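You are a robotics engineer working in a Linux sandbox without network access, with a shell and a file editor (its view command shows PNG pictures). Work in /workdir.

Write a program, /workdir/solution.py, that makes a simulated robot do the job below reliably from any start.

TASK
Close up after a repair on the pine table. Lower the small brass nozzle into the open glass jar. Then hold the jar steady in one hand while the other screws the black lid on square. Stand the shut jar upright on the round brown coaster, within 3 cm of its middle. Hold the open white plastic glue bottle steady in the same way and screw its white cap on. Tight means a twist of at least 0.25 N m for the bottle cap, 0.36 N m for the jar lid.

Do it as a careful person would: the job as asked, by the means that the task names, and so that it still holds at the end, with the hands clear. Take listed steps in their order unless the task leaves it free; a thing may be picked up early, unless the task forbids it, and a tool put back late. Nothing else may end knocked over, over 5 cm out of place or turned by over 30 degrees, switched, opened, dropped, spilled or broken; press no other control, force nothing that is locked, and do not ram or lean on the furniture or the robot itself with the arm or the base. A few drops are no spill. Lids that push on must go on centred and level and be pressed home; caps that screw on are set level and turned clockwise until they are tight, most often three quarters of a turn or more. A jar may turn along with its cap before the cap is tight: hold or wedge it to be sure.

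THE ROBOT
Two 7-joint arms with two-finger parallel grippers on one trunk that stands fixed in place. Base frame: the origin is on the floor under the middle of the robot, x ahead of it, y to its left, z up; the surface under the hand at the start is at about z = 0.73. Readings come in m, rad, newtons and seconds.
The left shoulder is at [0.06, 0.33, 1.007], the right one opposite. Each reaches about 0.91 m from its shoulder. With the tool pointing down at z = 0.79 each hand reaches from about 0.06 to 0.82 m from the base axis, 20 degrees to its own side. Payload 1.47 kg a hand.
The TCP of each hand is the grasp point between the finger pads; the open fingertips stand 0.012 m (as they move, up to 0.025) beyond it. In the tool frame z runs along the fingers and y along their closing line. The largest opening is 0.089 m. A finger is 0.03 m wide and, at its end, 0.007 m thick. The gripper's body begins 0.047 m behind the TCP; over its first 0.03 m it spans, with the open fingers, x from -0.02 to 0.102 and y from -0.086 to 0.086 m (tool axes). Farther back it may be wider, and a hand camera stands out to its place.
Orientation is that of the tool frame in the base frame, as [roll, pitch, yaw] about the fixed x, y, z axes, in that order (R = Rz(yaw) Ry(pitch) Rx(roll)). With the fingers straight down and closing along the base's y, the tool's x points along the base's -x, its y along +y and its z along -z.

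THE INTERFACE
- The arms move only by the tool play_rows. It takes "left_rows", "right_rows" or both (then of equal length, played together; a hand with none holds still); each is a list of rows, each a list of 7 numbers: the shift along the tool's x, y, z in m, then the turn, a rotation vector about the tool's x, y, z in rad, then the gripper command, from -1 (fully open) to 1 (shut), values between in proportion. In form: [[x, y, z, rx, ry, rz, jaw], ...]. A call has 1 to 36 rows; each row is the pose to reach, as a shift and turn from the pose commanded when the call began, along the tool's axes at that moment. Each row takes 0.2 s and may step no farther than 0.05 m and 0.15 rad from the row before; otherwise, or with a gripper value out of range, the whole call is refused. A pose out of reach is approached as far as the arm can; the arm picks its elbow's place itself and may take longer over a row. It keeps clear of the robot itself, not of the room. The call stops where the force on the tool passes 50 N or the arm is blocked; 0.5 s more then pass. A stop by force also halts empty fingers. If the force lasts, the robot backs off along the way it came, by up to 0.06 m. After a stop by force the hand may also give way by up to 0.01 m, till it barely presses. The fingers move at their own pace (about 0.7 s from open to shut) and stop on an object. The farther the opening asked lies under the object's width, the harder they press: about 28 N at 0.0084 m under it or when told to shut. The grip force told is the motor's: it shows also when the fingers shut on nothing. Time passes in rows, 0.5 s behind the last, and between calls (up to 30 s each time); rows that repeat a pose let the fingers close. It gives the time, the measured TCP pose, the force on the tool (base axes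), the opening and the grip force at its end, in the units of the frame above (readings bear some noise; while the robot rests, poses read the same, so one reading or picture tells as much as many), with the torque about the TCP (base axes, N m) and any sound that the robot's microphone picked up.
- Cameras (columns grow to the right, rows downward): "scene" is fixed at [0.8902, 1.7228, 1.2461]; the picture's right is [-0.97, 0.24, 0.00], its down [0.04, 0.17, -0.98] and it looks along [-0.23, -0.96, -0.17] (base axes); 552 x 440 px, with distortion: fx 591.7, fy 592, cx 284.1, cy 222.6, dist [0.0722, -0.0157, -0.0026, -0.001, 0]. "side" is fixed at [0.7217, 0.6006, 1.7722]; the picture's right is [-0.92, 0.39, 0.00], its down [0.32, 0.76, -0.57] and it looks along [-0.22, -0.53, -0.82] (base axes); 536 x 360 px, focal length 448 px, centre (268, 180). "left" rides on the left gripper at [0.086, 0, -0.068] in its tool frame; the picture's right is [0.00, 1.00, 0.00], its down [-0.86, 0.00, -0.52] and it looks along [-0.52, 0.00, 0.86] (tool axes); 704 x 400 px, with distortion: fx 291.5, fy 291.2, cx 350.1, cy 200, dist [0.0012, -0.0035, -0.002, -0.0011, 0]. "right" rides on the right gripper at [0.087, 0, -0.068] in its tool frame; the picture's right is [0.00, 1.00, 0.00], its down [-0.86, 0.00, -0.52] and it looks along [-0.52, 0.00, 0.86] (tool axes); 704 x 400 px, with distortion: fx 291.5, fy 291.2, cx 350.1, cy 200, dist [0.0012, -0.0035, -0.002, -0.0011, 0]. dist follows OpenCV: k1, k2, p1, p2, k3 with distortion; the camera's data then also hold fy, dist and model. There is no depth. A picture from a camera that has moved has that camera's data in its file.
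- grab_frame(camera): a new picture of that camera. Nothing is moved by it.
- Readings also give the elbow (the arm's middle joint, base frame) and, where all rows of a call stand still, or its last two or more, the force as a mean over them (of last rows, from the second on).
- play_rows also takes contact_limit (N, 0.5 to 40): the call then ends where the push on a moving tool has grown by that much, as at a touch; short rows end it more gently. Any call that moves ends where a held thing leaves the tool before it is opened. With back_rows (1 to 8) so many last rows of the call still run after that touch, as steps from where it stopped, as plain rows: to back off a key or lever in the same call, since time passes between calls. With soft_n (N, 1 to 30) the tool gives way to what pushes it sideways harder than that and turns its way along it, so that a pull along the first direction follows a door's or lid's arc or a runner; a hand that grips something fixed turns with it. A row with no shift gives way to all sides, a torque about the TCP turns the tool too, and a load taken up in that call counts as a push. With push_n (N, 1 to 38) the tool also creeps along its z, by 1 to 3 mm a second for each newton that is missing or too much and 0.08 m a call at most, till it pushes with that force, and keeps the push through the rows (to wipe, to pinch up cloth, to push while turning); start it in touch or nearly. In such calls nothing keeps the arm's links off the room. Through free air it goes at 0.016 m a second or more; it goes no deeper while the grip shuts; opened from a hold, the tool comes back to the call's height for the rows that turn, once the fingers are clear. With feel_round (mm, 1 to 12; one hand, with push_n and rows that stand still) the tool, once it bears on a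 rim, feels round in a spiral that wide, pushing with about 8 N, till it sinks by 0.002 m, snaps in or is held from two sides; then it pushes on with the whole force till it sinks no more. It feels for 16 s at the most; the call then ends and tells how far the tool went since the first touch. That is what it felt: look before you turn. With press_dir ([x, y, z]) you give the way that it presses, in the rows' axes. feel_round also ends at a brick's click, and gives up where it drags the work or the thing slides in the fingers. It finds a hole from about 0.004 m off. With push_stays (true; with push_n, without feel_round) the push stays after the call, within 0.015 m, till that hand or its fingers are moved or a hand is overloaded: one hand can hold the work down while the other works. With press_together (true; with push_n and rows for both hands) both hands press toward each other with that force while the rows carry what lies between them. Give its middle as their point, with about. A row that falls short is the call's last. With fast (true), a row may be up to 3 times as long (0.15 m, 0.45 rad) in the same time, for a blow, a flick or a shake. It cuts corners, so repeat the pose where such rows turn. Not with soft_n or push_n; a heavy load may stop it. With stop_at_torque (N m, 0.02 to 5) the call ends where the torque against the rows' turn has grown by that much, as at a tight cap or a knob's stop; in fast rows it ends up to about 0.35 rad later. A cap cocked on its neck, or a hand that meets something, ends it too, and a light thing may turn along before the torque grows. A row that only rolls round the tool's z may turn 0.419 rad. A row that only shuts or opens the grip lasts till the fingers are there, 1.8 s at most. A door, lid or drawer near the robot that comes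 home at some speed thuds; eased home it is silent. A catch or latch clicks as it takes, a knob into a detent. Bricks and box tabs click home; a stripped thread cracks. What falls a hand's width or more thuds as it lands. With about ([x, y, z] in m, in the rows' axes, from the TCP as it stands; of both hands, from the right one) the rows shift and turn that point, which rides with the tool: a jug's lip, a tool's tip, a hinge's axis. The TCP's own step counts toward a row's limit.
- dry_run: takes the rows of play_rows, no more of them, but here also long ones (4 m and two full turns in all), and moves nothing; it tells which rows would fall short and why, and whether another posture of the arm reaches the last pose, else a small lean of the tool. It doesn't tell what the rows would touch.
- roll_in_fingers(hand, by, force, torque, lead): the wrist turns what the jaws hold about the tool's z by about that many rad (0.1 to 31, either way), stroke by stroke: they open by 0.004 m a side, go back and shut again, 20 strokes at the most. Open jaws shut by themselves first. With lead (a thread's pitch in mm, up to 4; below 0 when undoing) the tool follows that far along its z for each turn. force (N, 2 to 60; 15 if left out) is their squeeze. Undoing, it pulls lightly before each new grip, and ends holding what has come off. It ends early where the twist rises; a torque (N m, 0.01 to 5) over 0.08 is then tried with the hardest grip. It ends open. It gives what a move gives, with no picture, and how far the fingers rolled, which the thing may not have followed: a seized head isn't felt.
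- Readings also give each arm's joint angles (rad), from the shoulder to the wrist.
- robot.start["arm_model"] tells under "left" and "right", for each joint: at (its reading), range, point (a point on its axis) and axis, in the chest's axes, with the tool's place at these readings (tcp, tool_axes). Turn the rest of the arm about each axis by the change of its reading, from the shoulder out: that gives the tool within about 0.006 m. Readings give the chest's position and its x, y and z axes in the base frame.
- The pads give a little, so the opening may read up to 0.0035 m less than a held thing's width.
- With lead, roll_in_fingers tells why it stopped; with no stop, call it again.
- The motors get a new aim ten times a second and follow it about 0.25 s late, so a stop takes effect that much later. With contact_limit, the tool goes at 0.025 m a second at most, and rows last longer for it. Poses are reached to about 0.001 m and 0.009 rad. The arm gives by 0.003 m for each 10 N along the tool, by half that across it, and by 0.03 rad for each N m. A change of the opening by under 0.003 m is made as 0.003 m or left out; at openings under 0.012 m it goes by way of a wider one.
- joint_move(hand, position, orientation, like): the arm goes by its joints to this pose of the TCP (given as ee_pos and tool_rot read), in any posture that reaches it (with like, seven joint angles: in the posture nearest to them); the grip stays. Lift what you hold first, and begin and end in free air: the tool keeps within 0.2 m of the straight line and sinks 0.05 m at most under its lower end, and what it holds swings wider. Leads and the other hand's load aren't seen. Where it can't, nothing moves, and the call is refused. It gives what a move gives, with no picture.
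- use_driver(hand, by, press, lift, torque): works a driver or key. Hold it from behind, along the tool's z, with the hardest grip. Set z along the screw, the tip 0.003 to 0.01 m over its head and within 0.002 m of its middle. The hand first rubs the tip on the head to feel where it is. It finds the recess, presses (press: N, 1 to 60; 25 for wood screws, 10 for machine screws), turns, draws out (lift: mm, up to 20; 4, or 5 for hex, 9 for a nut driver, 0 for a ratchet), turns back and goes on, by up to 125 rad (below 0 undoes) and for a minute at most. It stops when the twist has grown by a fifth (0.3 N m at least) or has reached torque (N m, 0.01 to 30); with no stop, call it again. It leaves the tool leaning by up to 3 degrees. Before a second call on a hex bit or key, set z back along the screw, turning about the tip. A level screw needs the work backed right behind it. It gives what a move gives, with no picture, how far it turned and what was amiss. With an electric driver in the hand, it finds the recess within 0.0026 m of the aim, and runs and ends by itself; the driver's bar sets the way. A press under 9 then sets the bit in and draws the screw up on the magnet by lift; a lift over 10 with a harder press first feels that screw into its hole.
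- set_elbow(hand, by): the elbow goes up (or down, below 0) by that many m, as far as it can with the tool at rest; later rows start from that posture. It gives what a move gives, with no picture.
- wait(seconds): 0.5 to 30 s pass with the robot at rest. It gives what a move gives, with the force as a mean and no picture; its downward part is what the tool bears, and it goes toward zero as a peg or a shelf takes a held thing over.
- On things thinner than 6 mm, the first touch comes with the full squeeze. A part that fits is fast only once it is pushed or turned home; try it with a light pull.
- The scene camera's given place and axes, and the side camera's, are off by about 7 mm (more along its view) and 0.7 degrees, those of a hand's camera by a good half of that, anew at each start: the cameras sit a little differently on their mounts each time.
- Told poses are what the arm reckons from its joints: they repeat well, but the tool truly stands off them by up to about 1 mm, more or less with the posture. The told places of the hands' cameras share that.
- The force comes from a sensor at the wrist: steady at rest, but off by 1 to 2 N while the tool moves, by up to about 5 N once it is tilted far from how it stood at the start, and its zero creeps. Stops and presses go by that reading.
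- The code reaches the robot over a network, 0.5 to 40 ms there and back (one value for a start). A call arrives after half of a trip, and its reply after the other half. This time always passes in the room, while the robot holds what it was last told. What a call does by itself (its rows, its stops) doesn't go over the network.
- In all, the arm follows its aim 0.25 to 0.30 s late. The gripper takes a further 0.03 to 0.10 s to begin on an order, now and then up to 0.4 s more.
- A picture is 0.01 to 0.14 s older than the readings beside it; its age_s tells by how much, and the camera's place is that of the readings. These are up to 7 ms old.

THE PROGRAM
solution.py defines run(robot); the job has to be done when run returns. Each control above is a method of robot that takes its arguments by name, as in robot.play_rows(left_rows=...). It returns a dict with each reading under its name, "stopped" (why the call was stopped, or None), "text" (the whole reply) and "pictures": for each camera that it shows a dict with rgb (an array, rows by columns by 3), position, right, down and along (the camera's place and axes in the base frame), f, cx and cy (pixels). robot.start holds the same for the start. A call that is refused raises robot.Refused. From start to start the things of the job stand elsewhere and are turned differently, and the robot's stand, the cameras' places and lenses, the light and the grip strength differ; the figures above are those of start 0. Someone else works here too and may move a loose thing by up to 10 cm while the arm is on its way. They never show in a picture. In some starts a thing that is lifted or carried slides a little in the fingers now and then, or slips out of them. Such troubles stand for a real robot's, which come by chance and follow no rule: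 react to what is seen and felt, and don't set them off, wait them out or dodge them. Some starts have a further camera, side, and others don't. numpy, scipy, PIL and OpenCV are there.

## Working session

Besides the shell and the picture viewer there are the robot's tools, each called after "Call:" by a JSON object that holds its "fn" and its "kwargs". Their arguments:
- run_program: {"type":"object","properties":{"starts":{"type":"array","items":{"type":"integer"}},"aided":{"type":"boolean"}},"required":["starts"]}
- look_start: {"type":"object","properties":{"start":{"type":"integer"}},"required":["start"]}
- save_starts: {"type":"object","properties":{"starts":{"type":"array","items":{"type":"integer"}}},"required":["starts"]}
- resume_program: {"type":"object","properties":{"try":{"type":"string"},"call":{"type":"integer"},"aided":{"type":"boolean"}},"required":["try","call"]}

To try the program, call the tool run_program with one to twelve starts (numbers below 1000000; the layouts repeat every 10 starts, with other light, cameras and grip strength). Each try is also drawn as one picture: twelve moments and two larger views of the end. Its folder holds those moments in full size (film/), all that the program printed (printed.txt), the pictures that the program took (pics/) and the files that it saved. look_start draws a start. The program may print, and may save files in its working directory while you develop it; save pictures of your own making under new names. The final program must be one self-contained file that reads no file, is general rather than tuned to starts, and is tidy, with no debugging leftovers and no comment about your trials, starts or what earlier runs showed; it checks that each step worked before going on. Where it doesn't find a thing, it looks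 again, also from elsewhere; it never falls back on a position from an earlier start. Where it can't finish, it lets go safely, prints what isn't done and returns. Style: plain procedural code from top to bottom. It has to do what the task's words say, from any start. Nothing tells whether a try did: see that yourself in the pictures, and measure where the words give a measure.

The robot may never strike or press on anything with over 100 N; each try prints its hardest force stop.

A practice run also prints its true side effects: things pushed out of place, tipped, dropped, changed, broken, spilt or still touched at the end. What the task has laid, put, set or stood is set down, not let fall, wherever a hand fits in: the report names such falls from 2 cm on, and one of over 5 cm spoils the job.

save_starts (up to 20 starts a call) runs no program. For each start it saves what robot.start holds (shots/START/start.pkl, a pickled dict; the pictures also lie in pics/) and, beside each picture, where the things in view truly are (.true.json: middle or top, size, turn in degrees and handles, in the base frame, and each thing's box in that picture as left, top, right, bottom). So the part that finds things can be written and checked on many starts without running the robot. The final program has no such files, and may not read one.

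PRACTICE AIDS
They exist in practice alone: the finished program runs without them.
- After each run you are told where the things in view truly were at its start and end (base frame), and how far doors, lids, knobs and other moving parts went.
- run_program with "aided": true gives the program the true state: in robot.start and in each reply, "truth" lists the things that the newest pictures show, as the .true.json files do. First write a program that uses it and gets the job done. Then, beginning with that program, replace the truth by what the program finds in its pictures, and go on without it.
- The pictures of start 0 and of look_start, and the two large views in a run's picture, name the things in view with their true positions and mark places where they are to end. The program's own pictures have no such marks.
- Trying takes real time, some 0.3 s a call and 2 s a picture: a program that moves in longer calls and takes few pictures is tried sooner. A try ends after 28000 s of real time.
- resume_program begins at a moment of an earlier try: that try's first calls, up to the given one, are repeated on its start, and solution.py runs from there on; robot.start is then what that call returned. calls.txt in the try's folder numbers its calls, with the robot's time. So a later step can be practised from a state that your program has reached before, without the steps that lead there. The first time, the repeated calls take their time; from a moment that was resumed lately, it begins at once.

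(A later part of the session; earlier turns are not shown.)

```bash
cd /workdir && cat src/5_see.py
```

```text
# ---------------------------------------------------------------- finding things in pictures

RED, PALE, WHITE, WOOD, PINE, NAVY, BRASS = range(7)
ALL_ROUND, FAR_SIDE, NEAR_SIDE, BELOW = (-2, 2), (0.2, 2), (-2, -0.2), (-2, 0.3)
DOUBT = 0.3  # a score counts this share of unseen edges against a find


def rings(*profile):
    """Points on upright circles, each given as (radius, height)."""
    return np.array([turn_z(heading) @ (radius, 0, height) for radius, height in profile for heading in HEADINGS])


def corners(half):
    return np.array([(x, y, z) for x in (-1, 1) for y in (-1, 1) for z in (-1, 1)]) * half


def laid_down(points):
    """Points of the standing nozzle as they are when it lies with its tip along x."""
    return Rotation.from_rotvec([0, 1.76, 0]).apply(points - 0.021 * UP) + 0.009 * UP


def edge(points, colour, contrast, count=32, side=ALL_ROUND, line=False):
    """The outline of a convex part, with this much more of a colour inside than outside.

    The side picks a stretch of it by how far it faces away from the camera; a line differs from both its sides.
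    """
    return SimpleNamespace(points=points, colour=colour, contrast=contrast, count=count, side=side, line=line)


STEM, HEXAGON = rings((0.0078, 0.015), (0.0078, 0.032), (0.003, 0.042)), rings((0.0105, 0), (0.0105, 0.012))
BOTTLE_BODY = rings((0.026, 0.003), (0.026, 0.108), (0.018, 0.120))
COASTER_SLAB = corners((0.048, 0.048, 0.004)) + 0.004 * UP
TABLE_HALF, LAPTOP_HALF = np.array([0.365, 0.45, 0]), np.array([0.128, 0.183, 0.008])
EDGES = {
    "jar": [edge(rings((0.0262, 0.082)), RED, -0.3, 36, line=True)],
    "shut jar": [edge(rings((0.028, 0.087), (0.028, 0.102)), RED, -0.6)],
    "lid": [edge(rings((0.0274, 0), (0.0274, 0.014)), RED, -0.8), edge(rings((0.027, 0.015)), WOOD, -0.25, 20)],
    "bottle": [edge(rings((0.015, 0.138)), PALE, -0.8, 32, NEAR_SIDE), edge(rings((0.015, 0.121)), RED, -0.4, 24, FAR_SIDE),
               edge(rings((0.016, 0.138)), WHITE, 0.5, 24, FAR_SIDE), edge(BOTTLE_BODY, WHITE, 0.5, 28, BELOW)],
    "shut bottle": [edge(rings((0.0185, 0.142)), WHITE, 0.5, 24, FAR_SIDE), edge(BOTTLE_BODY, WHITE, 0.5, 32, BELOW)],
    "cap": [edge(rings((0.0185, 0), (0.0185, 0.017)), PALE, 0.8)],
    "nozzle": [edge(STEM, NAVY, 0.2, 20), edge(HEXAGON, BRASS, 0.05, 8)],
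    "lying nozzle": [edge(laid_down(STEM), NAVY, 0.2, 20), edge(laid_down(corners((0, 0.006, 0.006)) + (-0.0104, 0, 0.006)), BRASS, 0.05, 12)],
    "coaster": [edge(COASTER_SLAB, PINE, -0.15), edge(COASTER_SLAB, RED, -0.2, 12)],
    "table": [edge(corners(TABLE_HALF), PINE, 0.25, 160)],
    "laptop": [edge(corners(LAPTOP_HALF) + 0.008 * UP, WOOD, -0.4, 80)],
}
# The turns that are tried first for things that are not round.
TURNS = {"lying nozzle": HEADINGS[::2], "coaster": HEADINGS[:6], "table": np.arange(-5, 6) * 0.04, "laptop": np.arange(-5, 6) * 0.08}


def pixels(view, points):
    """Columns, rows and depths of points in a view."""
    x, y, depth = np.moveaxis((points - view.place) @ view.axes.T, -1, 0)
    scale = 1 / np.maximum(depth, 0.005)
    return view.focal[0] * x * scale + view.middle[0], view.focal[1] * y * scale + view.middle[1], depth


def robot_parts(cell, camera):
    """The parts of the robot that a camera may see, each as balls (centres, radii)."""
    found = []
    for hand in HANDS:
        (centres,), radii, parts = robot_balls(cell, hand, joints_of(cell, hand))
        here, tool = pose_of(cell, hand)
        groups = parts + 10 * ((parts == FINGER) & ((centres - here) @ tool[:, 1] > 0))
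        found += [(centres[groups == group], radii[groups == group])
                  for group in set(groups) - ({5, 6, GRIPPER} if hand == camera else set())]
    return found


def make_view(cell, camera, picture):
    """A picture free of distortion, as colour planes, with its camera's pose and with where the robot was."""
    focal, middle = (picture["f"], picture.get("fy", picture["f"])), (picture["cx"], picture["cy"])
    lens = np.array([[focal[0], 0, middle[0]], [0, focal[1], middle[1]], [0, 0, 1]])
    rgb = cv2.undistort(picture["rgb"].astype(np.float32) + 6, lens, np.array(picture.get("dist", np.zeros(5)), float))
    red, green, blue = np.moveaxis(np.log(np.where(rgb < 5.5, np.nan, rgb)), -1, 0)
    warmth = red - blue
    planes = [red, blue - np.maximum(warmth, 0), blue - 3 * np.maximum(warmth, 0), warmth, np.maximum(warmth, 0.35),
              np.maximum(-warmth - 0.25, 0), np.maximum(np.minimum(green - red + 0.22, green - blue - 0.15), 0)]
    told = np.array(picture["position"]), np.array([picture[axis] for axis in ("right", "down", "along")])
    view = SimpleNamespace(camera=camera, planes=planes, focal=focal, middle=middle, told=told, robot=robot_parts(cell, camera))
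    aim(view, cell.eyes[camera].error if camera in HANDS else np.zeros(6))
    return view


def aim(view, error):
    """Sets a view's place and axes from the told ones and from how the camera sits on its mount."""
    place, axes = view.told
    view.place, view.axes = place + error[:3] @ axes, Rotation.from_rotvec(error[3:]).as_matrix() @ axes


def take_view(cell, camera):
    return make_view(cell, camera, cell.robot.grab_frame(camera=camera)["pictures"][camera])


def level_of(kind):
    """The height of the edge by which a thing is best known."""
    return EDGES[kind][0].points[:, 2].mean()


def uncluttered(view, kind, clutter=()):
    """The view with blanks for the clutter's convex parts, and for the robot where it may hide this kind of thing."""
    level, hidden = TABLE + level_of(kind), np.zeros_like(view.planes[0])
    balls = [(centres[:, None] + (radii[:, None, None] + 0.003) * rings((1, 0)) @ view.axes)[centres[:, 2] + radii > level]
             for centres, radii in view.robot]
    for points in balls + list(clutter):
        columns, rows, depths = pixels(view, points.reshape(-1, 3))
        if (depths > 0.01).sum() > 2:
            flat = np.stack([columns, rows], 1)[depths > 0.01]
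            cv2.fillConvexPoly(hidden, cv2.convexHull(flat.round().astype(np.int32)), np.nan)
    return SimpleNamespace(**{**vars(view), "planes": [plane + hidden for plane in view.planes]})


def outline(part, turn, sight):
    """Evenly spaced points on a part's outline as seen along a line of sight, and their outward directions."""
    points, across = part.points @ turn_z(turn).T, np.cross(sight + (1e-6, 0, 0), UP)
    flat = np.array([across, np.cross(across, sight)])
    flat /= np.linalg.norm(flat, axis=1, keepdims=True)
    hull = cv2.convexHull((1000 * points @ flat.T).astype(np.float32), returnPoints=False)[:, 0]
    loop = points[np.append(hull, hull[0])]
    runs = np.diff(loop, axis=0) @ flat.T
    lengths = np.linalg.norm(runs, axis=1)
    marks = np.interp((np.arange(part.count) + 0.5) / part.count, np.append(0, np.cumsum(lengths)) / lengths.sum(),
                      np.arange(len(loop)))
    k = marks.astype(int)
    normals = runs[k, ::-1] * (1, -1) / lengths[k, None]
    keep = (part.side[0] <= normals[:, 1]) & (normals[:, 1] <= part.side[1])
    return (loop[k] + (marks - k)[:, None] * (loop[k + 1] - loop[k]))[keep], normals[keep] @ flat


def agreement(view, kind, turn, feet, gap):
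    """For places close together: how well the view shows a thing's edges there, and what share of them is in sight."""
    middle, total, seen, count = feet.mean(0), np.zeros(len(feet)), np.zeros(len(feet)), 0
    for part in EDGES[kind]:
        sight = middle + part.points.mean(0) - view.place
        points, normals = outline(part, turn, sight)
        reach = max(gap, 1.3 * np.linalg.norm(sight) / view.focal[0])
        ways = (-reach - 0.002, reach + 0.002, -0.4 * gap, 0.4 * gap) if part.line else (-reach, reach)
        probes = np.concatenate([points + way * normals for way in ways])
        x, y, depth = (np.add.outer(a, b, dtype=np.float32) for a, b in zip(view.axes @ (feet - view.place).T, view.axes @ probes.T))
        depth = np.maximum(depth, 0.005)
        values = cv2.remap(view.planes[part.colour], x / depth * view.focal[0] + view.middle[0],
                           y / depth * view.focal[1] + view.middle[1], cv2.INTER_LINEAR, borderValue=np.nan)
        inner, outer, *line = np.split(values / part.contrast, len(ways), axis=1)
        fits = np.tanh(np.maximum(*line) - np.maximum(inner, outer) if line else inner - outer)
        total, seen, count = total + np.nansum(fits, 1), seen + np.isfinite(fits).sum(1), count + len(points)
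    return total / count, seen / count


def best_places(views, kind, centre, reach, step, turns, gap, allowed=None):
    """Yields the places on a grid, with their turns, that suit the views best; the views may disagree a little."""
    ticks = np.arange(-round(reach / step), round(reach / step) + 1) * step
    feet = centre + np.stack(np.meshgrid(ticks, ticks, [0]), -1)[:, :, 0]
    usable = np.ones(feet.shape[:2], bool) if allowed is None else allowed(feet)
    bands = [slice(band[0], band[-1] + 1) for band in np.array_split(np.arange(len(ticks)), math.ceil(reach / 0.05))]
    tiles = [(a, b) for a in bands for b in bands if usable[a, b].any()]
    sums = np.zeros((len(turns), 2, *usable.shape))
    for view in views:
        columns, rows, depths = pixels(view, feet)
        near = (depths > 0) & (np.abs(columns / view.middle[0] - 1) < 1.3) & (np.abs(rows / view.middle[1] - 1) < 1.8)
        for k, turn in enumerate(turns):
            maps = np.zeros_like(sums[k])
            for a, b in (tile for tile in tiles if near[tile].any() or kind == "table"):
                maps[:, a, b] = np.reshape(agreement(view, kind, turn, feet[a, b].reshape(-1, 3), gap), maps[:, a, b].shape)
            sums[k] += [cv2.dilate(plane, None, iterations=2) for plane in maps] if len(views) > 1 else maps
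    scores = np.where(usable, sums[:, 0] / (sums[:, 1] + DOUBT), -1)
    while True:
        k, a, b = np.unravel_index(np.argmax(scores), scores.shape)
        away = np.linalg.norm(feet - feet[a, b], axis=2)
        crest = np.maximum(0, scores[k] - scores[k, a, b] + 0.08) * (away < 7.5 * step)
        yield SimpleNamespace(kind=kind, foot=np.tensordot(crest, feet) / crest.sum(), turn=turns[k],
                              score=scores[k, a, b], share=sums[k, 1, a, b])
        scores[:, away < 0.03] = -1


def sharpen(views, found, step):
    """Narrows down a place that was found on a grid with this step; the score is that of the first narrowing."""
    spread = np.diff(TURNS[found.kind][:2])[0] * np.linspace(-2, 2, 5) if found.kind in TURNS else np.zeros(1)
    fits = [found]
    for shrink in (3, 10):
        fits.append(next(best_places(views, found.kind, fits[-1].foot, 7 * step / shrink, step / shrink,
                                     fits[-1].turn + spread / shrink, 2 * step / shrink + 0.0007)))
    return SimpleNamespace(**{**vars(fits[1]), "foot": fits[2].foot, "turn": fits[2].turn})


def confirm(views, found, step):
    """A place measured in each view by itself, with the views' findings pooled."""
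    fits = [next(best_places([view], found.kind, found.foot, 0.014, step, [found.turn], step)) for view in views]
    fits = [sharpen([view], fit, step) for view, fit in zip(views, fits)]
    weights = np.array([max(fit.score, 0) ** 3 * fit.share for fit in fits]) + 1e-9
    share = sum(fit.share for fit in fits)
    return SimpleNamespace(kind=found.kind, foot=np.average([fit.foot for fit in fits], 0, weights), share=share,
                           turn=fits[np.argmax(weights)].turn,
                           score=sum(fit.score * (fit.share + DOUBT) for fit in fits) / (share + DOUBT))


def clutter_for(cell, kind):
    """Convex parts of the scene whose edges would mislead the search for a kind of thing."""
    middle, axes, half = cell.room.screen
    parts = [middle + corners(half) @ axes.T]
    for name, thing in cell.things.items():
        if name == "coaster" and kind == "cap":
            parts.append(thing.foot + 1.15 * COASTER_SLAB @ turn_z(thing.turn).T)
        elif name not in (kind.split()[-1], "coaster"):
            parts.append(thing.foot + rings(*[(radius + 0.002, height) for radius, top in SHAPES[thing.kind] for height in (0, top)]))
    if level_of(kind) < 0.02:
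        middle, axes, half = cell.room.table
        ring = np.array([(1, 1, 0), (1, -1, 0), (-1, -1, 0), (-1, 1, 0), (1, 1, 0)])
        parts += [middle + np.concatenate([np.linspace(a, b, 30) * (half + out) for out in (-0.003, 0.05)]) @ axes.T
                  for a, b in zip(ring, ring[1:])]
    return parts


def find(cell, views, kinds, centre, reach):
    """The likeliest place of a thing on the table within reach of a centre, as one of these kinds, with its score."""
    views = [uncluttered(view, kinds[0], clutter_for(cell, kinds[0])) for view in views]
    step, inset = {"jar": (0.003, 0), "coaster": (0.007, 0.025)}.get(kinds[0], (0.004, 0))
    hints = best_places(views, kinds[0], centre, reach, step, TURNS.get(kinds[0], [0]), step,
                        lambda feet: footing(cell, feet) > inset)
    hints = [next(hints) for _ in range(3 if reach > 0.03 else 1)]
    hints = [hint for hint in hints if hint.score >= hints[0].score - 0.2]
    hints += [next(best_places(views, kind, hint.foot, 0.028, step, TURNS.get(kind, [0]), step)) for hint in hints for kind in kinds[1:]]
    return max((confirm(views, hint, step) for hint in hints), key=lambda found: found.score)
```

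```bash
cd /workdir && cat src/6_handle.py
```

```text
# ---------------------------------------------------------------- taking and placing

FROM_ABOVE = [(0, 0.05), (0.11, 0.09)]
FROM_BESIDE = [(0, 0.04), (0.04, 0.05)]
SIDE_LEAN = math.radians(-85)


def wide(name):
    """The opening with which the fingers go round a thing."""
    return float(np.clip(WIDTHS[name] + 0.022, 0.044, FULL_OPENING))


def pinch(name, foot, frame, height=None):
    """Where the TCP goes to take a small thing; a leaning finger takes it with its lower corner."""
    slope = frame[2, 0]
    tip = foot + ((height or PINCH_HEIGHTS[name]) + 0.004 * abs(slope)) * UP + 0.012 * np.clip(4 * slope, -1, 1) * frame[:, 0]
    return tip - fingertip(WIDTHS[name]) * frame[:, 2]


def clasp(foot, height, frame):
    """Where the TCP goes to take a vessel from the side."""
    return foot + height * UP - 0.008 * frame[:, 2]


def load_of(thing, place, frame):
    """A thing as balls in the frame of the tool that takes it from this pose."""
    balls, bottom = [], 0.0
    for radius, top in SHAPES[thing.kind]:
        size = min(radius, (top - bottom) / 2, 0.012)
        for height in np.linspace(bottom + size, top - size, math.ceil((top - bottom) / 0.022)):
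            for heading in HEADINGS[::3]:
                centre = thing.foot + turn_z(heading) @ (radius - size, 0, height)
                balls.append([*(centre - place) @ frame, size, LOAD])
        bottom = top
    return np.array(balls)


def hands_for(place):
    return HANDS if place[1] > 0.08 else HANDS[::-1]


def free_spots(cell, near):
    """A few places on the bare table with room for a hand, as (foot, cost)."""
    x, y = np.meshgrid(np.arange(0.28, 0.62, 0.02), np.arange(-0.44, 0.45, 0.02))
    spots = np.stack([x.ravel(), y.ravel(), np.full(x.size, TABLE)], 1)
    room = footing(cell, spots) + 0.06
    for hand in HANDS:
        if not cell.held[hand]:
            (centres,), radii, _ = robot_balls(cell, hand, joints_of(cell, hand))
            room = np.minimum(room, ball_gaps(spots + 0.1 * UP, 0, centres, radii))
    for middle, axes, half in cell.room.boxes:
        room = np.minimum(room, outside(np.abs((spots + 0.1 * UP - middle) @ axes) - half))
    for thing in cell.things.values():
        room = np.minimum(room, np.linalg.norm(spots - thing.foot, axis=1) - SHAPES[thing.kind][0][0])
    costs = 5 * np.linalg.norm((spots - near)[:, :2], axis=1) + 60 * np.maximum(0, 0.13 - room)
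    chosen = []
    for k in np.argsort(costs):
        if len(chosen) < 4 and all(math.dist(spots[k], foot) > 0.05 for foot, _ in chosen):
            chosen.append((spots[k], costs[k]))
    return chosen


def come_down(cell, name, option):
    """Goes in along the approach and looks at each stop; False where things are not where the plan had them."""
    planned = {key: thing.foot for key, thing in cell.things.items()}
    stops = option.stops
    hidden = cell.held[option.hand] in ("lid", "cap") or (cell.held[option.hand] and option.frame[2, 2] > -0.9)
    for k in (2,) if hidden else (2, 1):
        if k == 1 and touch_down(cell, option.hand, option.stops[k], option.frame) > 0.004:
            raise Setback(f"the {option.hand} hand met something on its way down to the {name}")
        shown = look_at(cell, option.hand, name)
        if not shown or any(math.dist(cell.things[key].foot, foot) > 0.007 for key, foot in planned.items()):
            slide(cell, option.hand, option.stops[-1], option.frame)
            if not shown:
                look_around(cell, option.hand, name)
            return False
        option.stops = stops + cell.things[name].foot - planned[name]
    return True


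def reach(cell, name, planner, *arguments):
    """Brings a hand to the last stop before a thing, planning anew while that is found elsewhere.

    Returns the option that was taken, or None where the planner has none.
    """
    for _ in range(5):
        options = planner(cell, name, *arguments)
        if not options:
            return None
        option = travel(cell, options)
        if not cell.held[option.hand]:
            set_grip(cell, option.hand, wide(name))
        if come_down(cell, name, option):
            slide_to(cell, option.hand, option.stops[1], option.frame, contact_limit=8)
            settle(cell, option.hand, option.stops[1], option.frame)
            return option
    raise Setback(f"the {name} was found somewhere else at every look")


def grasp(cell, name, option):
    if touch_down(cell, option.hand, option.stops[0], option.frame) > 0.003:
        raise Setback(f"the {option.hand} hand met something on its way round the {name}")
    settle(cell, option.hand, option.stops[0], option.frame)
    squeeze(cell, option.hand, name)


def squeeze(cell, hand, name):
    width = set_grip(cell, hand, 0.0)
    if not -0.0045 < width - WIDTHS[name] < (0.012 if name == "nozzle" else 0.004):
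        raise Setback(f"the {hand} hand shut to {width:.3f} m, which is not the {name}'s width")


def take(cell, name, option):
    grasp(cell, name, option)
    pick_up(cell, name, cell.things.pop(name), option)


def pick_up(cell, name, thing, option):
    cell.held[option.hand], cell.levels[option.hand] = name, option.frame
    cell.loads[option.hand] = load_of(thing, option.stops[0], option.frame)
    slide_to(cell, option.hand, option.stops[1], option.frame)


def let_go(cell, hand, opening):
    cell.held[hand], cell.loads[hand] = None, NO_LOAD
    return set_grip(cell, hand, opening)


def back_out(cell, option):
    for stop in option.stops[1:]:
        slide_to(cell, option.hand, stop, option.frame)


def best_pair(cell, name, picks, puts, stop):
    """As a list, the best pick with a way to one of the puts, from and to this stop of their approaches."""
    pairs = [(pick.cost + put.cost + 2 * swing(pick.joints[stop], put.joints[stop]), pick, put) for pick in picks for put in puts]
    tried = []
    for cost, pick, put in sorted(pairs, key=lambda pair: pair[0])[:200]:
        ends = np.array([pick.joints[stop], put.joints[stop]])
        if len(tried) < 10 and all(swing(ends, other).max() > 0.4 for other in tried):
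            tried.append(ends)
            load = load_of(cell.things[name], pick.stops[0], pick.frame)
            pick.route = carry_route(without(cell, name), pick.hand, *ends, load, WIDTHS[name], 10)
            if pick.route:
                pick.put, pick.cost = put, cost
                return [pick]
    return []


def grip_sets(name, thing):
    """Sets of grips (place, frame, cost) that differ only by a turn about the upright, the squarest first."""
    for lean in np.radians((-85, -65, -45) if name in VESSELS else (0, -20, 20, -35, 35, -50)):
        frames = [tool_frame(heading + thing.turn, lean) for heading in HEADINGS]
        if name in VESSELS:
            yield [(clasp(thing.foot, VESSELS[name].holds[0], frame), frame, 0) for frame in frames]
        elif thing.kind == "lying nozzle":
            base = thing.foot - turn_z(thing.turn) @ (0.014, 0, 0)
            yield from ([(pinch(name, base, frame, 0.002), frame, 0)] for frame in frames[::12])
        else:
            yield [(pinch(name, thing.foot, frame), frame, 0) for frame in frames]


def shifting_options(cell, name, goals, onto=None):
    """A way to take a thing and to set it down at one of the goals (foot, cost)."""
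    thing, approach = cell.things[name], FROM_BESIDE if name in VESSELS else FROM_ABOVE
    for hand in hands_for(goals[0][0] if onto else thing.foot):
        park(cell, OTHER[hand])
        for grips in grip_sets(name, thing):
            picks = postures(cell, hand, grips, approach, tries=50 * len(grips) + 100, opening=wide(name), target=name)
            place, frame, _ = grips[0]
            poses = [(foot + turn_z(heading) @ (place - thing.foot), turn_z(heading) @ frame, cost)
                     for foot, cost in goals for heading in HEADINGS]
            puts = picks and postures(without(cell, name), hand, poses, [approach[0], (0, 0.07)], picks[0].joints[0], 2000,
                                      opening=WIDTHS[name] + 0.012, load=load_of(thing, place, frame), target=onto or name)
            options = best_pair(cell, name, picks, puts, 1)
            if options:
                return options
    return []


def set_down(cell, name, put):
    settle(cell, put.hand, put.stops[1], put.frame)
    if not -0.011 < touch_down(cell, put.hand, put.stops[0], put.frame, 0.013) < 0.02:
        raise Setback(f"the {name} did not touch down where it should")
    let_go(cell, put.hand, cell.now[put.hand + "_opening"] + 0.012)


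def shift(cell, name, goals, onto=None):
    """Takes a thing and sets it down at one of the goals."""
    thing = cell.things[name]
    pick = reach(cell, name, shifting_options, goals, onto)
    if pick is None:
        raise Setback(f"no way was found to carry the {name}")
    take(cell, name, pick)
    if not pass_through(cell, pick.hand, pick.route):
        raise Setback(f"the {pick.hand} arm could not follow its way with the {name}")
    set_down(cell, name, pick.put)
    cell.things[name], thing.foot = thing, goals[pick.put.index // len(HEADINGS)][0]
    back_out(cell, pick.put)


def put_aside(cell, hand):
    """Sets what the hand holds down on the nearest free spot, the same way up as it was taken."""
    if clearance(cell, hand, joints_of(cell, hand))[0] < 0:
        lift_clear(cell, hand)
    name, load, tool = cell.held[hand], cell.loads[hand], cell.levels[hand]
    balls = load[:, :3] @ tool.T
    sole = np.append(balls[:, :2].mean(0), (balls[:, 2] - load[:, 3]).min())
    poses = [(foot - turn_z(heading) @ sole, turn_z(heading) @ tool, cost)
             for foot, cost in free_spots(cell, pose_of(cell, hand)[0]) for heading in HEADINGS]
    put = travel(cell, postures(cell, hand, poses, [(0, 0.05)], target=name))
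    set_down(cell, name, put)
    back_out(cell, put)


def make_room(cell, name):
    """Frees a thing that no hand can take: moves a vessel that stands close by, or else the thing itself."""
    foot = cell.things[name].foot
    close = [key for key in VESSELS if key in cell.things and 0 < math.dist(cell.things[key].foot, foot) < 0.11]
    for key in [name] + close:
        goals = free_spots(without(cell, key), on_table((0.42, 0.0)))
        if key in close or shifting_options(cell, key, goals):
            return shift(cell, key, goals)
    raise Setback(f"no way was found to take the {name}")
```

```bash
cd /workdir && cat src/7_task.py src/8_run.py
```

```text
# ---------------------------------------------------------------- the nozzle

NOZZLE_DEPTH = 0.006  # with the nozzle between them, only the fingers' thin ends fit into the jar's mouth
# Grips on a lying nozzle's base: the hand's heading and lean, how far behind the nozzle's middle it grips,
# and how far it then tips the nozzle (degrees).
BASE_GRIPS = [(180, -45, 0.017, 45), (180, -60, 0.014, 60), (0, 0, 0.025, 70), (0, 35, 0.020, 35)]


def nozzle_grips(nozzle):
    """Sets of grips (place, frame, cost), each with the hand's pose at the jar's mouth as (offset from its middle, frame).

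    A standing nozzle is taken by its stem. A lying one is taken by its base, and goes in tip first.
    """
    if nozzle.kind == "nozzle":
        yield ([(pinch("nozzle", nozzle.foot, tool_frame(heading)), tool_frame(heading), 0) for heading in HEADINGS],
               ((fingertip(WIDTHS["nozzle"]) - NOZZLE_DEPTH) * UP, tool_frame(0)))
        return
    for heading, lean, behind, tip in BASE_GRIPS:
        frame, tipping = tool_frame(*np.radians([heading, lean])), Rotation.from_euler("y", tip, degrees=True).as_matrix()
        place = pinch("nozzle", np.array([-behind, 0, 0]), frame, 0.002)
        offset = tipping @ (place - (-0.003, 0, 0.009))
        offset[2] = 0.015 * abs((tipping @ frame)[2, 0]) - fingertip(WIDTHS["nozzle"]) * (tipping @ frame)[2, 2]
        turn = turn_z(nozzle.turn)
        yield [(nozzle.foot + turn @ place, turn @ frame, 0)], (offset, tipping @ frame)


def mouth_options(cell, name, hand, hang, like=None):
    """Ways to hang the nozzle into the jar's mouth."""
    mouth = cell.things[name].foot + VESSELS[name].rim * UP
    poses = [(mouth + turn_z(heading) @ hang[0], turn_z(heading) @ hang[1], 0) for heading in HEADINGS]
    return postures(cell, hand, poses, [(0, 0.048), (0.11, 0.035)], like, opening=0.03, target=name)


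def nozzle_options(cell, name):
    """A way to take the nozzle with a hand that then reaches the jar's mouth."""
    for hand in hands_for((cell.things[name].foot + cell.things["jar"].foot) / 2):
        park(cell, OTHER[hand])
        for grips, hang in nozzle_grips(cell.things[name]):
            picks = postures(cell, hand, grips, FROM_ABOVE, at_ease(cell, hand), opening=wide(name), target=name)
            mouths = picks and mouth_options(without(cell, name), "jar", hand, hang, picks[0].joints[-1])
            for pick in best_pair(cell, name, picks, mouths, -1):
                pick.hang = hang
                return [pick]
    return []


def lower_nozzle(cell):
    pick = reach(cell, "nozzle", nozzle_options)
    if pick is None:
        make_room(cell, "nozzle")
        return
    take(cell, "nozzle", pick)
    back_out(cell, pick)
    mouth = reach(cell, "jar", mouth_options, pick.hand, pick.hang, pick.put.joints[-1])
    if mouth is None:
        raise Setback("the jar's mouth cannot be reached")
    if touch_down(cell, pick.hand, mouth.stops[0], mouth.frame) > NOZZLE_DEPTH + 0.002:
        raise Setback("the nozzle did not go into the jar's mouth")
    for extra in (0.005, 0.009):
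        let_go(cell, pick.hand, cell.now[pick.hand + "_opening"] + extra)
        if set_grip(cell, pick.hand, 0.0) < 0.003:
            break
    else:
        raise Setback("the nozzle did not leave the fingers")
    cell.done.add("nozzle")
    back_out(cell, mouth)


# ---------------------------------------------------------------- screwing

LONGEST_STROKE = 2.1
LEAST_TURN = 2.4  # a closure that binds before it has turned this far sits cocked
TWIST_RESERVE = 1.35


def turn_options(cell, name, hand, like=None):
    """Ways to screw a closure onto a vessel from above, each with the longest clockwise stroke that is clear."""
    arm, vessel = cell.arms[hand], VESSELS[name]
    seat = cell.things[name].foot + vessel.seat * UP
    poses = [(pinch(vessel.closure, seat, tool_frame(heading)), tool_frame(heading), 0) for heading in HEADINGS]
    scene = {"opening": WIDTHS[vessel.closure] + 0.01, "target": name}
    options = postures(cell, hand, poses, [(0, 0.015), (0, 0.06)], like, **scene)[:40]
    if not options:
        return []
    joints, places, frames = (np.array(column) for column in zip(*((o.joints[0], o.stops[0], o.frame) for o in options)))
    track, good = follow(arm, joints, places, turn_z(-LONGEST_STROKE) @ frames)
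    flat = track.reshape(-1, 7)
    clear = (clearance(cell, hand, flat, **scene) > WORK_GAP + 0.002) & (strain(arm, flat) < 1.6)
    strokes = LONGEST_STROKE * np.cumprod(good & clear.reshape(good.shape), axis=1).mean(1)
    for option, stroke in zip(options, strokes):
        option.stroke, option.cost = stroke, option.cost + 5 / max(stroke, 0.1)
    return sorted((option for option in options if option.stroke > 0.5), key=lambda option: option.cost)


def fetch_options(cell, closure, name, hand, plan=None):
    """A way to take a closure from straight above and carry it level to its vessel, if possible as planned before."""
    foot = cell.things[closure].foot
    turns = turn_options(without(cell, closure), name, hand, plan and plan.put.joints[0])
    poses = [(pinch(closure, foot, tool_frame(heading)), tool_frame(heading), 0) for heading in HEADINGS]
    picks = turns and postures(cell, hand, poses, FROM_ABOVE, (plan or turns[0]).joints[0], opening=wide(closure), target=closure)
    return best_pair(cell, closure, picks, turns, -1)


def hold_options(cell, name):
    """Ways to hold a vessel from the side that leave the other hand room to fetch the closure and to screw it on."""
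    vessel, foot = VESSELS[name], cell.things[name].foot
    for hand in HANDS:
        park(cell, hand)
    frames = [tool_frame(heading, SIDE_LEAN) for heading in HEADINGS]
    poses = [(clasp(foot, height, frame), frame, 0) for height in vessel.holds for frame in frames]
    holds = [hold for hand in HANDS for hold in postures(cell, hand, poses, FROM_BESIDE, tries=1500,
                                                         opening=wide(name), target=name)]
    options = []
    for hold in sorted(holds, key=lambda hold: hold.cost)[:30]:
        holding, other = as_if(cell, hold.hand, hold.joints[0], WIDTHS[name]), OTHER[hold.hand]
        if vessel.closure in cell.things:
            plans = fetch_options(holding, vessel.closure, name, other)
        else:
            plans = turn_options(holding, name, other)
        if plans:
            hold.plan, hold.cost = plans[0], hold.cost + plans[0].cost
            options.append(hold)
        if len(options) == 4:
            break
    best = min(options, key=lambda hold: hold.cost, default=None)
    return sorted((hold for hold in options if hold.hand == best.hand), key=lambda hold: hold.cost)


def rearrange(cell, name):
    """Puts a vessel's closure where it is in neither hand's way, or else stands the vessel somewhere more open."""
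    closure = VESSELS[name].closure
    rest = without(cell, closure)
    holds = hold_options(rest, name) if closure in cell.things else []
    if holds:
        side = (0, 0.1 if holds[0].hand == "right" else -0.1, 0)
        goals = free_spots(as_if(rest, holds[0].hand, holds[0].joints[0], wide(name)), cell.things[name].foot + side)
        if shifting_options(cell, closure, goals):
            shift(cell, closure, goals)
        else:
            make_room(cell, closure)
    else:
        shift(cell, name, free_spots(without(cell, name), on_table((0.42, 0.0))))


def set_on(cell, name, turn):
    """Lowers the closure over the neck; where it lands on the rim, presses lightly and then feels for the neck."""
    hand, vessel = turn.hand, VESSELS[name]
    above = touch_down(cell, hand, turn.stops[0], turn.frame, 0.004)
    for press in ({"push_n": 8}, {"push_n": 6, "feel_round": 6}):
        if above > 0.004:
            play(cell, hand, np.zeros((8, 6)), **press)
            above = pose_of(cell, hand)[0][2] - turn.stops[0][2]
    if above > 0.006:
        raise Setback(f"the {vessel.closure} stayed {above:.3f} m above its seat")
    turn.stops[:, :2] = pose_of(cell, hand)[0][:2]


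def roll_rows(angle):
    return [(0, 0, 0, 0, 0, part * angle) for part in np.linspace(0, 1, math.ceil(abs(angle) / 0.12) + 1)[1:]]


def regrip(cell, closure, turn, angle=0.0):
    """Opens, goes to this angle of the stroke and grips again; returns the twist read with open fingers."""
    frame = turn.frame @ turn_z(angle)
    let_go(cell, turn.hand, WIDTHS[closure] + 0.01)
    slide_to(cell, turn.hand, turn.stops[0], frame)
    settle(cell, turn.hand, turn.stops[0], frame)
    zero = cell.now[turn.hand + "_ft_torque"][2]
    squeeze(cell, turn.hand, closure)
    return zero


def screw(cell, name, turn):
    """Turns the closure clockwise stroke by stroke, and in small steps once it resists, until it is tight."""
    hand, vessel = turn.hand, VESSELS[name]
    done, careful = turn.stroke, 0
    while cell.shut[name] < 20:
        if done > turn.stroke - 0.08:
            zero, done = regrip(cell, vessel.closure, turn), 0.0
        angle = 0.05 if careful else turn.stroke - done
        rows = roll_rows(angle)
        reply = play(cell, hand, rows + rows[-1:]) if careful else play(cell, hand, rows, push_n=4, stop_at_torque=0.14)
        turned = Rotation.from_matrix(turn.frame.T @ pose_of(cell, hand)[1]).as_rotvec()[2] - done
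        cell.shut[name], twist = cell.shut[name] + turned, reply[hand + "_ft_torque"][2] - zero
        done = done + turned if reply["stopped"] or turned > angle - 0.1 else turn.stroke
        careful = 4 if reply["stopped"] or twist > 0.12 else max(0, careful - 1)
        if twist > TWIST_RESERVE * vessel.twist:
            return
    raise Setback(f"the {vessel.closure} did not get tight")


def take_off(cell, name, turn):
    """Undoes a closure and lifts it off its vessel."""
    vessel, thing = VESSELS[name], cell.things[name]
    for _ in range(math.ceil((cell.shut[name] + 1) / turn.stroke)):
        regrip(cell, vessel.closure, turn, turn.stroke)
        play(cell, turn.hand, roll_rows(-turn.stroke))
    pick_up(cell, vessel.closure, SimpleNamespace(kind=vessel.closure, foot=thing.foot + vessel.seat * UP), turn)
    thing.kind = name
    del cell.shut[name]
    back_out(cell, turn)


def close_up(cell, name):
    closure = VESSELS[name].closure
    hold = reach(cell, name, hold_options)
    if hold is None:
        rearrange(cell, name)
        return
    grasp(cell, name, hold)
    hand, plan = OTHER[hold.hand], hold.plan
    if name not in cell.shut:
        pick = reach(cell, closure, fetch_options, name, hand, plan)
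        if pick is None:
            raise Setback(f"the {closure} cannot be fetched")
        take(cell, closure, pick)
        back_out(cell, pick)
        plan = pick.put
    turn = reach(cell, name, turn_options, hand, plan.joints[0])
    if turn is None:
        raise Setback(f"the {name}'s neck cannot be reached")
    if name not in cell.shut:
        set_on(cell, name, turn)
        cell.things[name].kind, cell.shut[name] = "shut " + name, 0.0
    screw(cell, name, turn)
    if cell.shut[name] < LEAST_TURN:
        take_off(cell, name, turn)
        raise Setback(f"the {closure} went on cocked")
    cell.done.add(closure)
    let_go(cell, hand, WIDTHS[closure] + 0.01)
    back_out(cell, turn)
    park(cell, hand)
    let_go(cell, hold.hand, wide(name))
    back_out(cell, hold)


# ---------------------------------------------------------------- the coaster

def stand_on_coaster(cell):
    middle = cell.things["coaster"].foot + COASTER_TOP * UP
    goals = [(middle, 0)] + [(middle + turn_z(heading) @ (0.012, 0, 0), 1.5) for heading in HEADINGS[::4]]
    shift(cell, "jar", goals, "coaster")


# ---------------------------------------------------------------- the job

MOST_ROUNDS = 16


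def free_hand(cell, hand):
    """Lowers what the hand still holds to where it rests, opens the fingers and lifts the hand."""
    if cell.held[hand]:
        here, tool = pose_of(cell, hand)
        cell.held[hand] = None
        touch_down(cell, hand, on_table(here, 0.02), tool)
    if cell.now[hand + "_gripper_force"] > 10:
        let_go(cell, hand, min(FULL_OPENING, cell.now[hand + "_opening"] + 0.012))
    lift_clear(cell, hand)


def let_go_safely(cell):
    """Sets down what is carried and frees both hands, the higher one first."""
    for hand in sorted(HANDS, key=lambda hand: -cell.now[hand + "_ee_pos"][2]):
        if cell.held[hand]:
            attempt(put_aside, cell, hand)
        attempt(free_hand, cell, hand)


def open_steps(cell):
    """The steps that are left, each with its words, the things that it needs, its function and its arguments."""
    jar, coaster = cell.things.get("jar"), cell.things.get("coaster")
    placed = jar and coaster and math.dist(jar.foot[:2], coaster.foot[:2]) < 0.022
    loose = set(kinds_of(cell))
    steps = [("nozzle" in cell.things or "nozzle" not in cell.done,
              "lower the nozzle into the jar", {"nozzle", "jar"}, lower_nozzle),
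             ("lid" not in cell.done, "screw the lid on the jar", {"jar", "lid"} & loose, close_up, "jar"),
             (not placed, "stand the jar on the coaster", {"jar", "coaster"}, stand_on_coaster),
             ("cap" not in cell.done, "screw the cap on the bottle", {"bottle", "cap"} & loose, close_up, "bottle")]
    return [step for is_open, *step in steps if is_open]


def attempt(action, cell, *arguments):
    """Carries out an action; False after a setback."""
    try:
        action(cell, *arguments)
    except (Setback, cell.robot.Refused) as setback:
        print(f"Setback: {setback}.")
        return False
    return True


def next_step(cell):
    """Looks at how things stand, and takes the first step that is left."""
    survey(cell)
    if "nozzle" not in cell.done | set(cell.things) and "jar" in cell.things and look_into_jar(cell):
        cell.done.add("nozzle")
    cell.steps = open_steps(cell)
    if cell.steps:
        words, needs, step, *arguments = cell.steps[0]
        if needs - set(cell.things):
            raise Setback("the " + " and the ".join(sorted(needs - set(cell.things))) + " could not be found")
        print(f"Next: {words}.")
        step(cell, *arguments)


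def make_cell(robot):
    """All that is known of the robot, the room, the things and the job."""
    cell = SimpleNamespace(robot=robot, now=dict(robot.start), random=np.random.default_rng(1),
                           arms={hand: make_arm(robot.start, hand) for hand in HANDS},
                           grips=dict.fromkeys(HANDS, FULL_OPENING), loads=dict.fromkeys(HANDS, NO_LOAD),
                           held=dict.fromkeys(HANDS), levels={}, parked=dict.fromkeys(HANDS), calibrated=[],
                           things={}, shut={}, done=set())
    cell.eyes = {hand: make_eye(cell, hand) for hand in HANDS}
    cell.first_views = [make_view(cell, camera, picture) for camera, picture in cell.now["pictures"].items() if camera != "scene"]
    cell.steps = open_steps(cell)
    find_room(cell, cell.first_views)
    return cell


def run(robot):
    cell = make_cell(robot)
    for _ in range(MOST_ROUNDS):
        if not attempt(next_step, cell):
            let_go_safely(cell)
        if not cell.steps:
            break
    for hand in HANDS:
        attempt(park, cell, hand)
    for words, *_ in open_steps(cell):
        print(f"Not done: {words}.")
```

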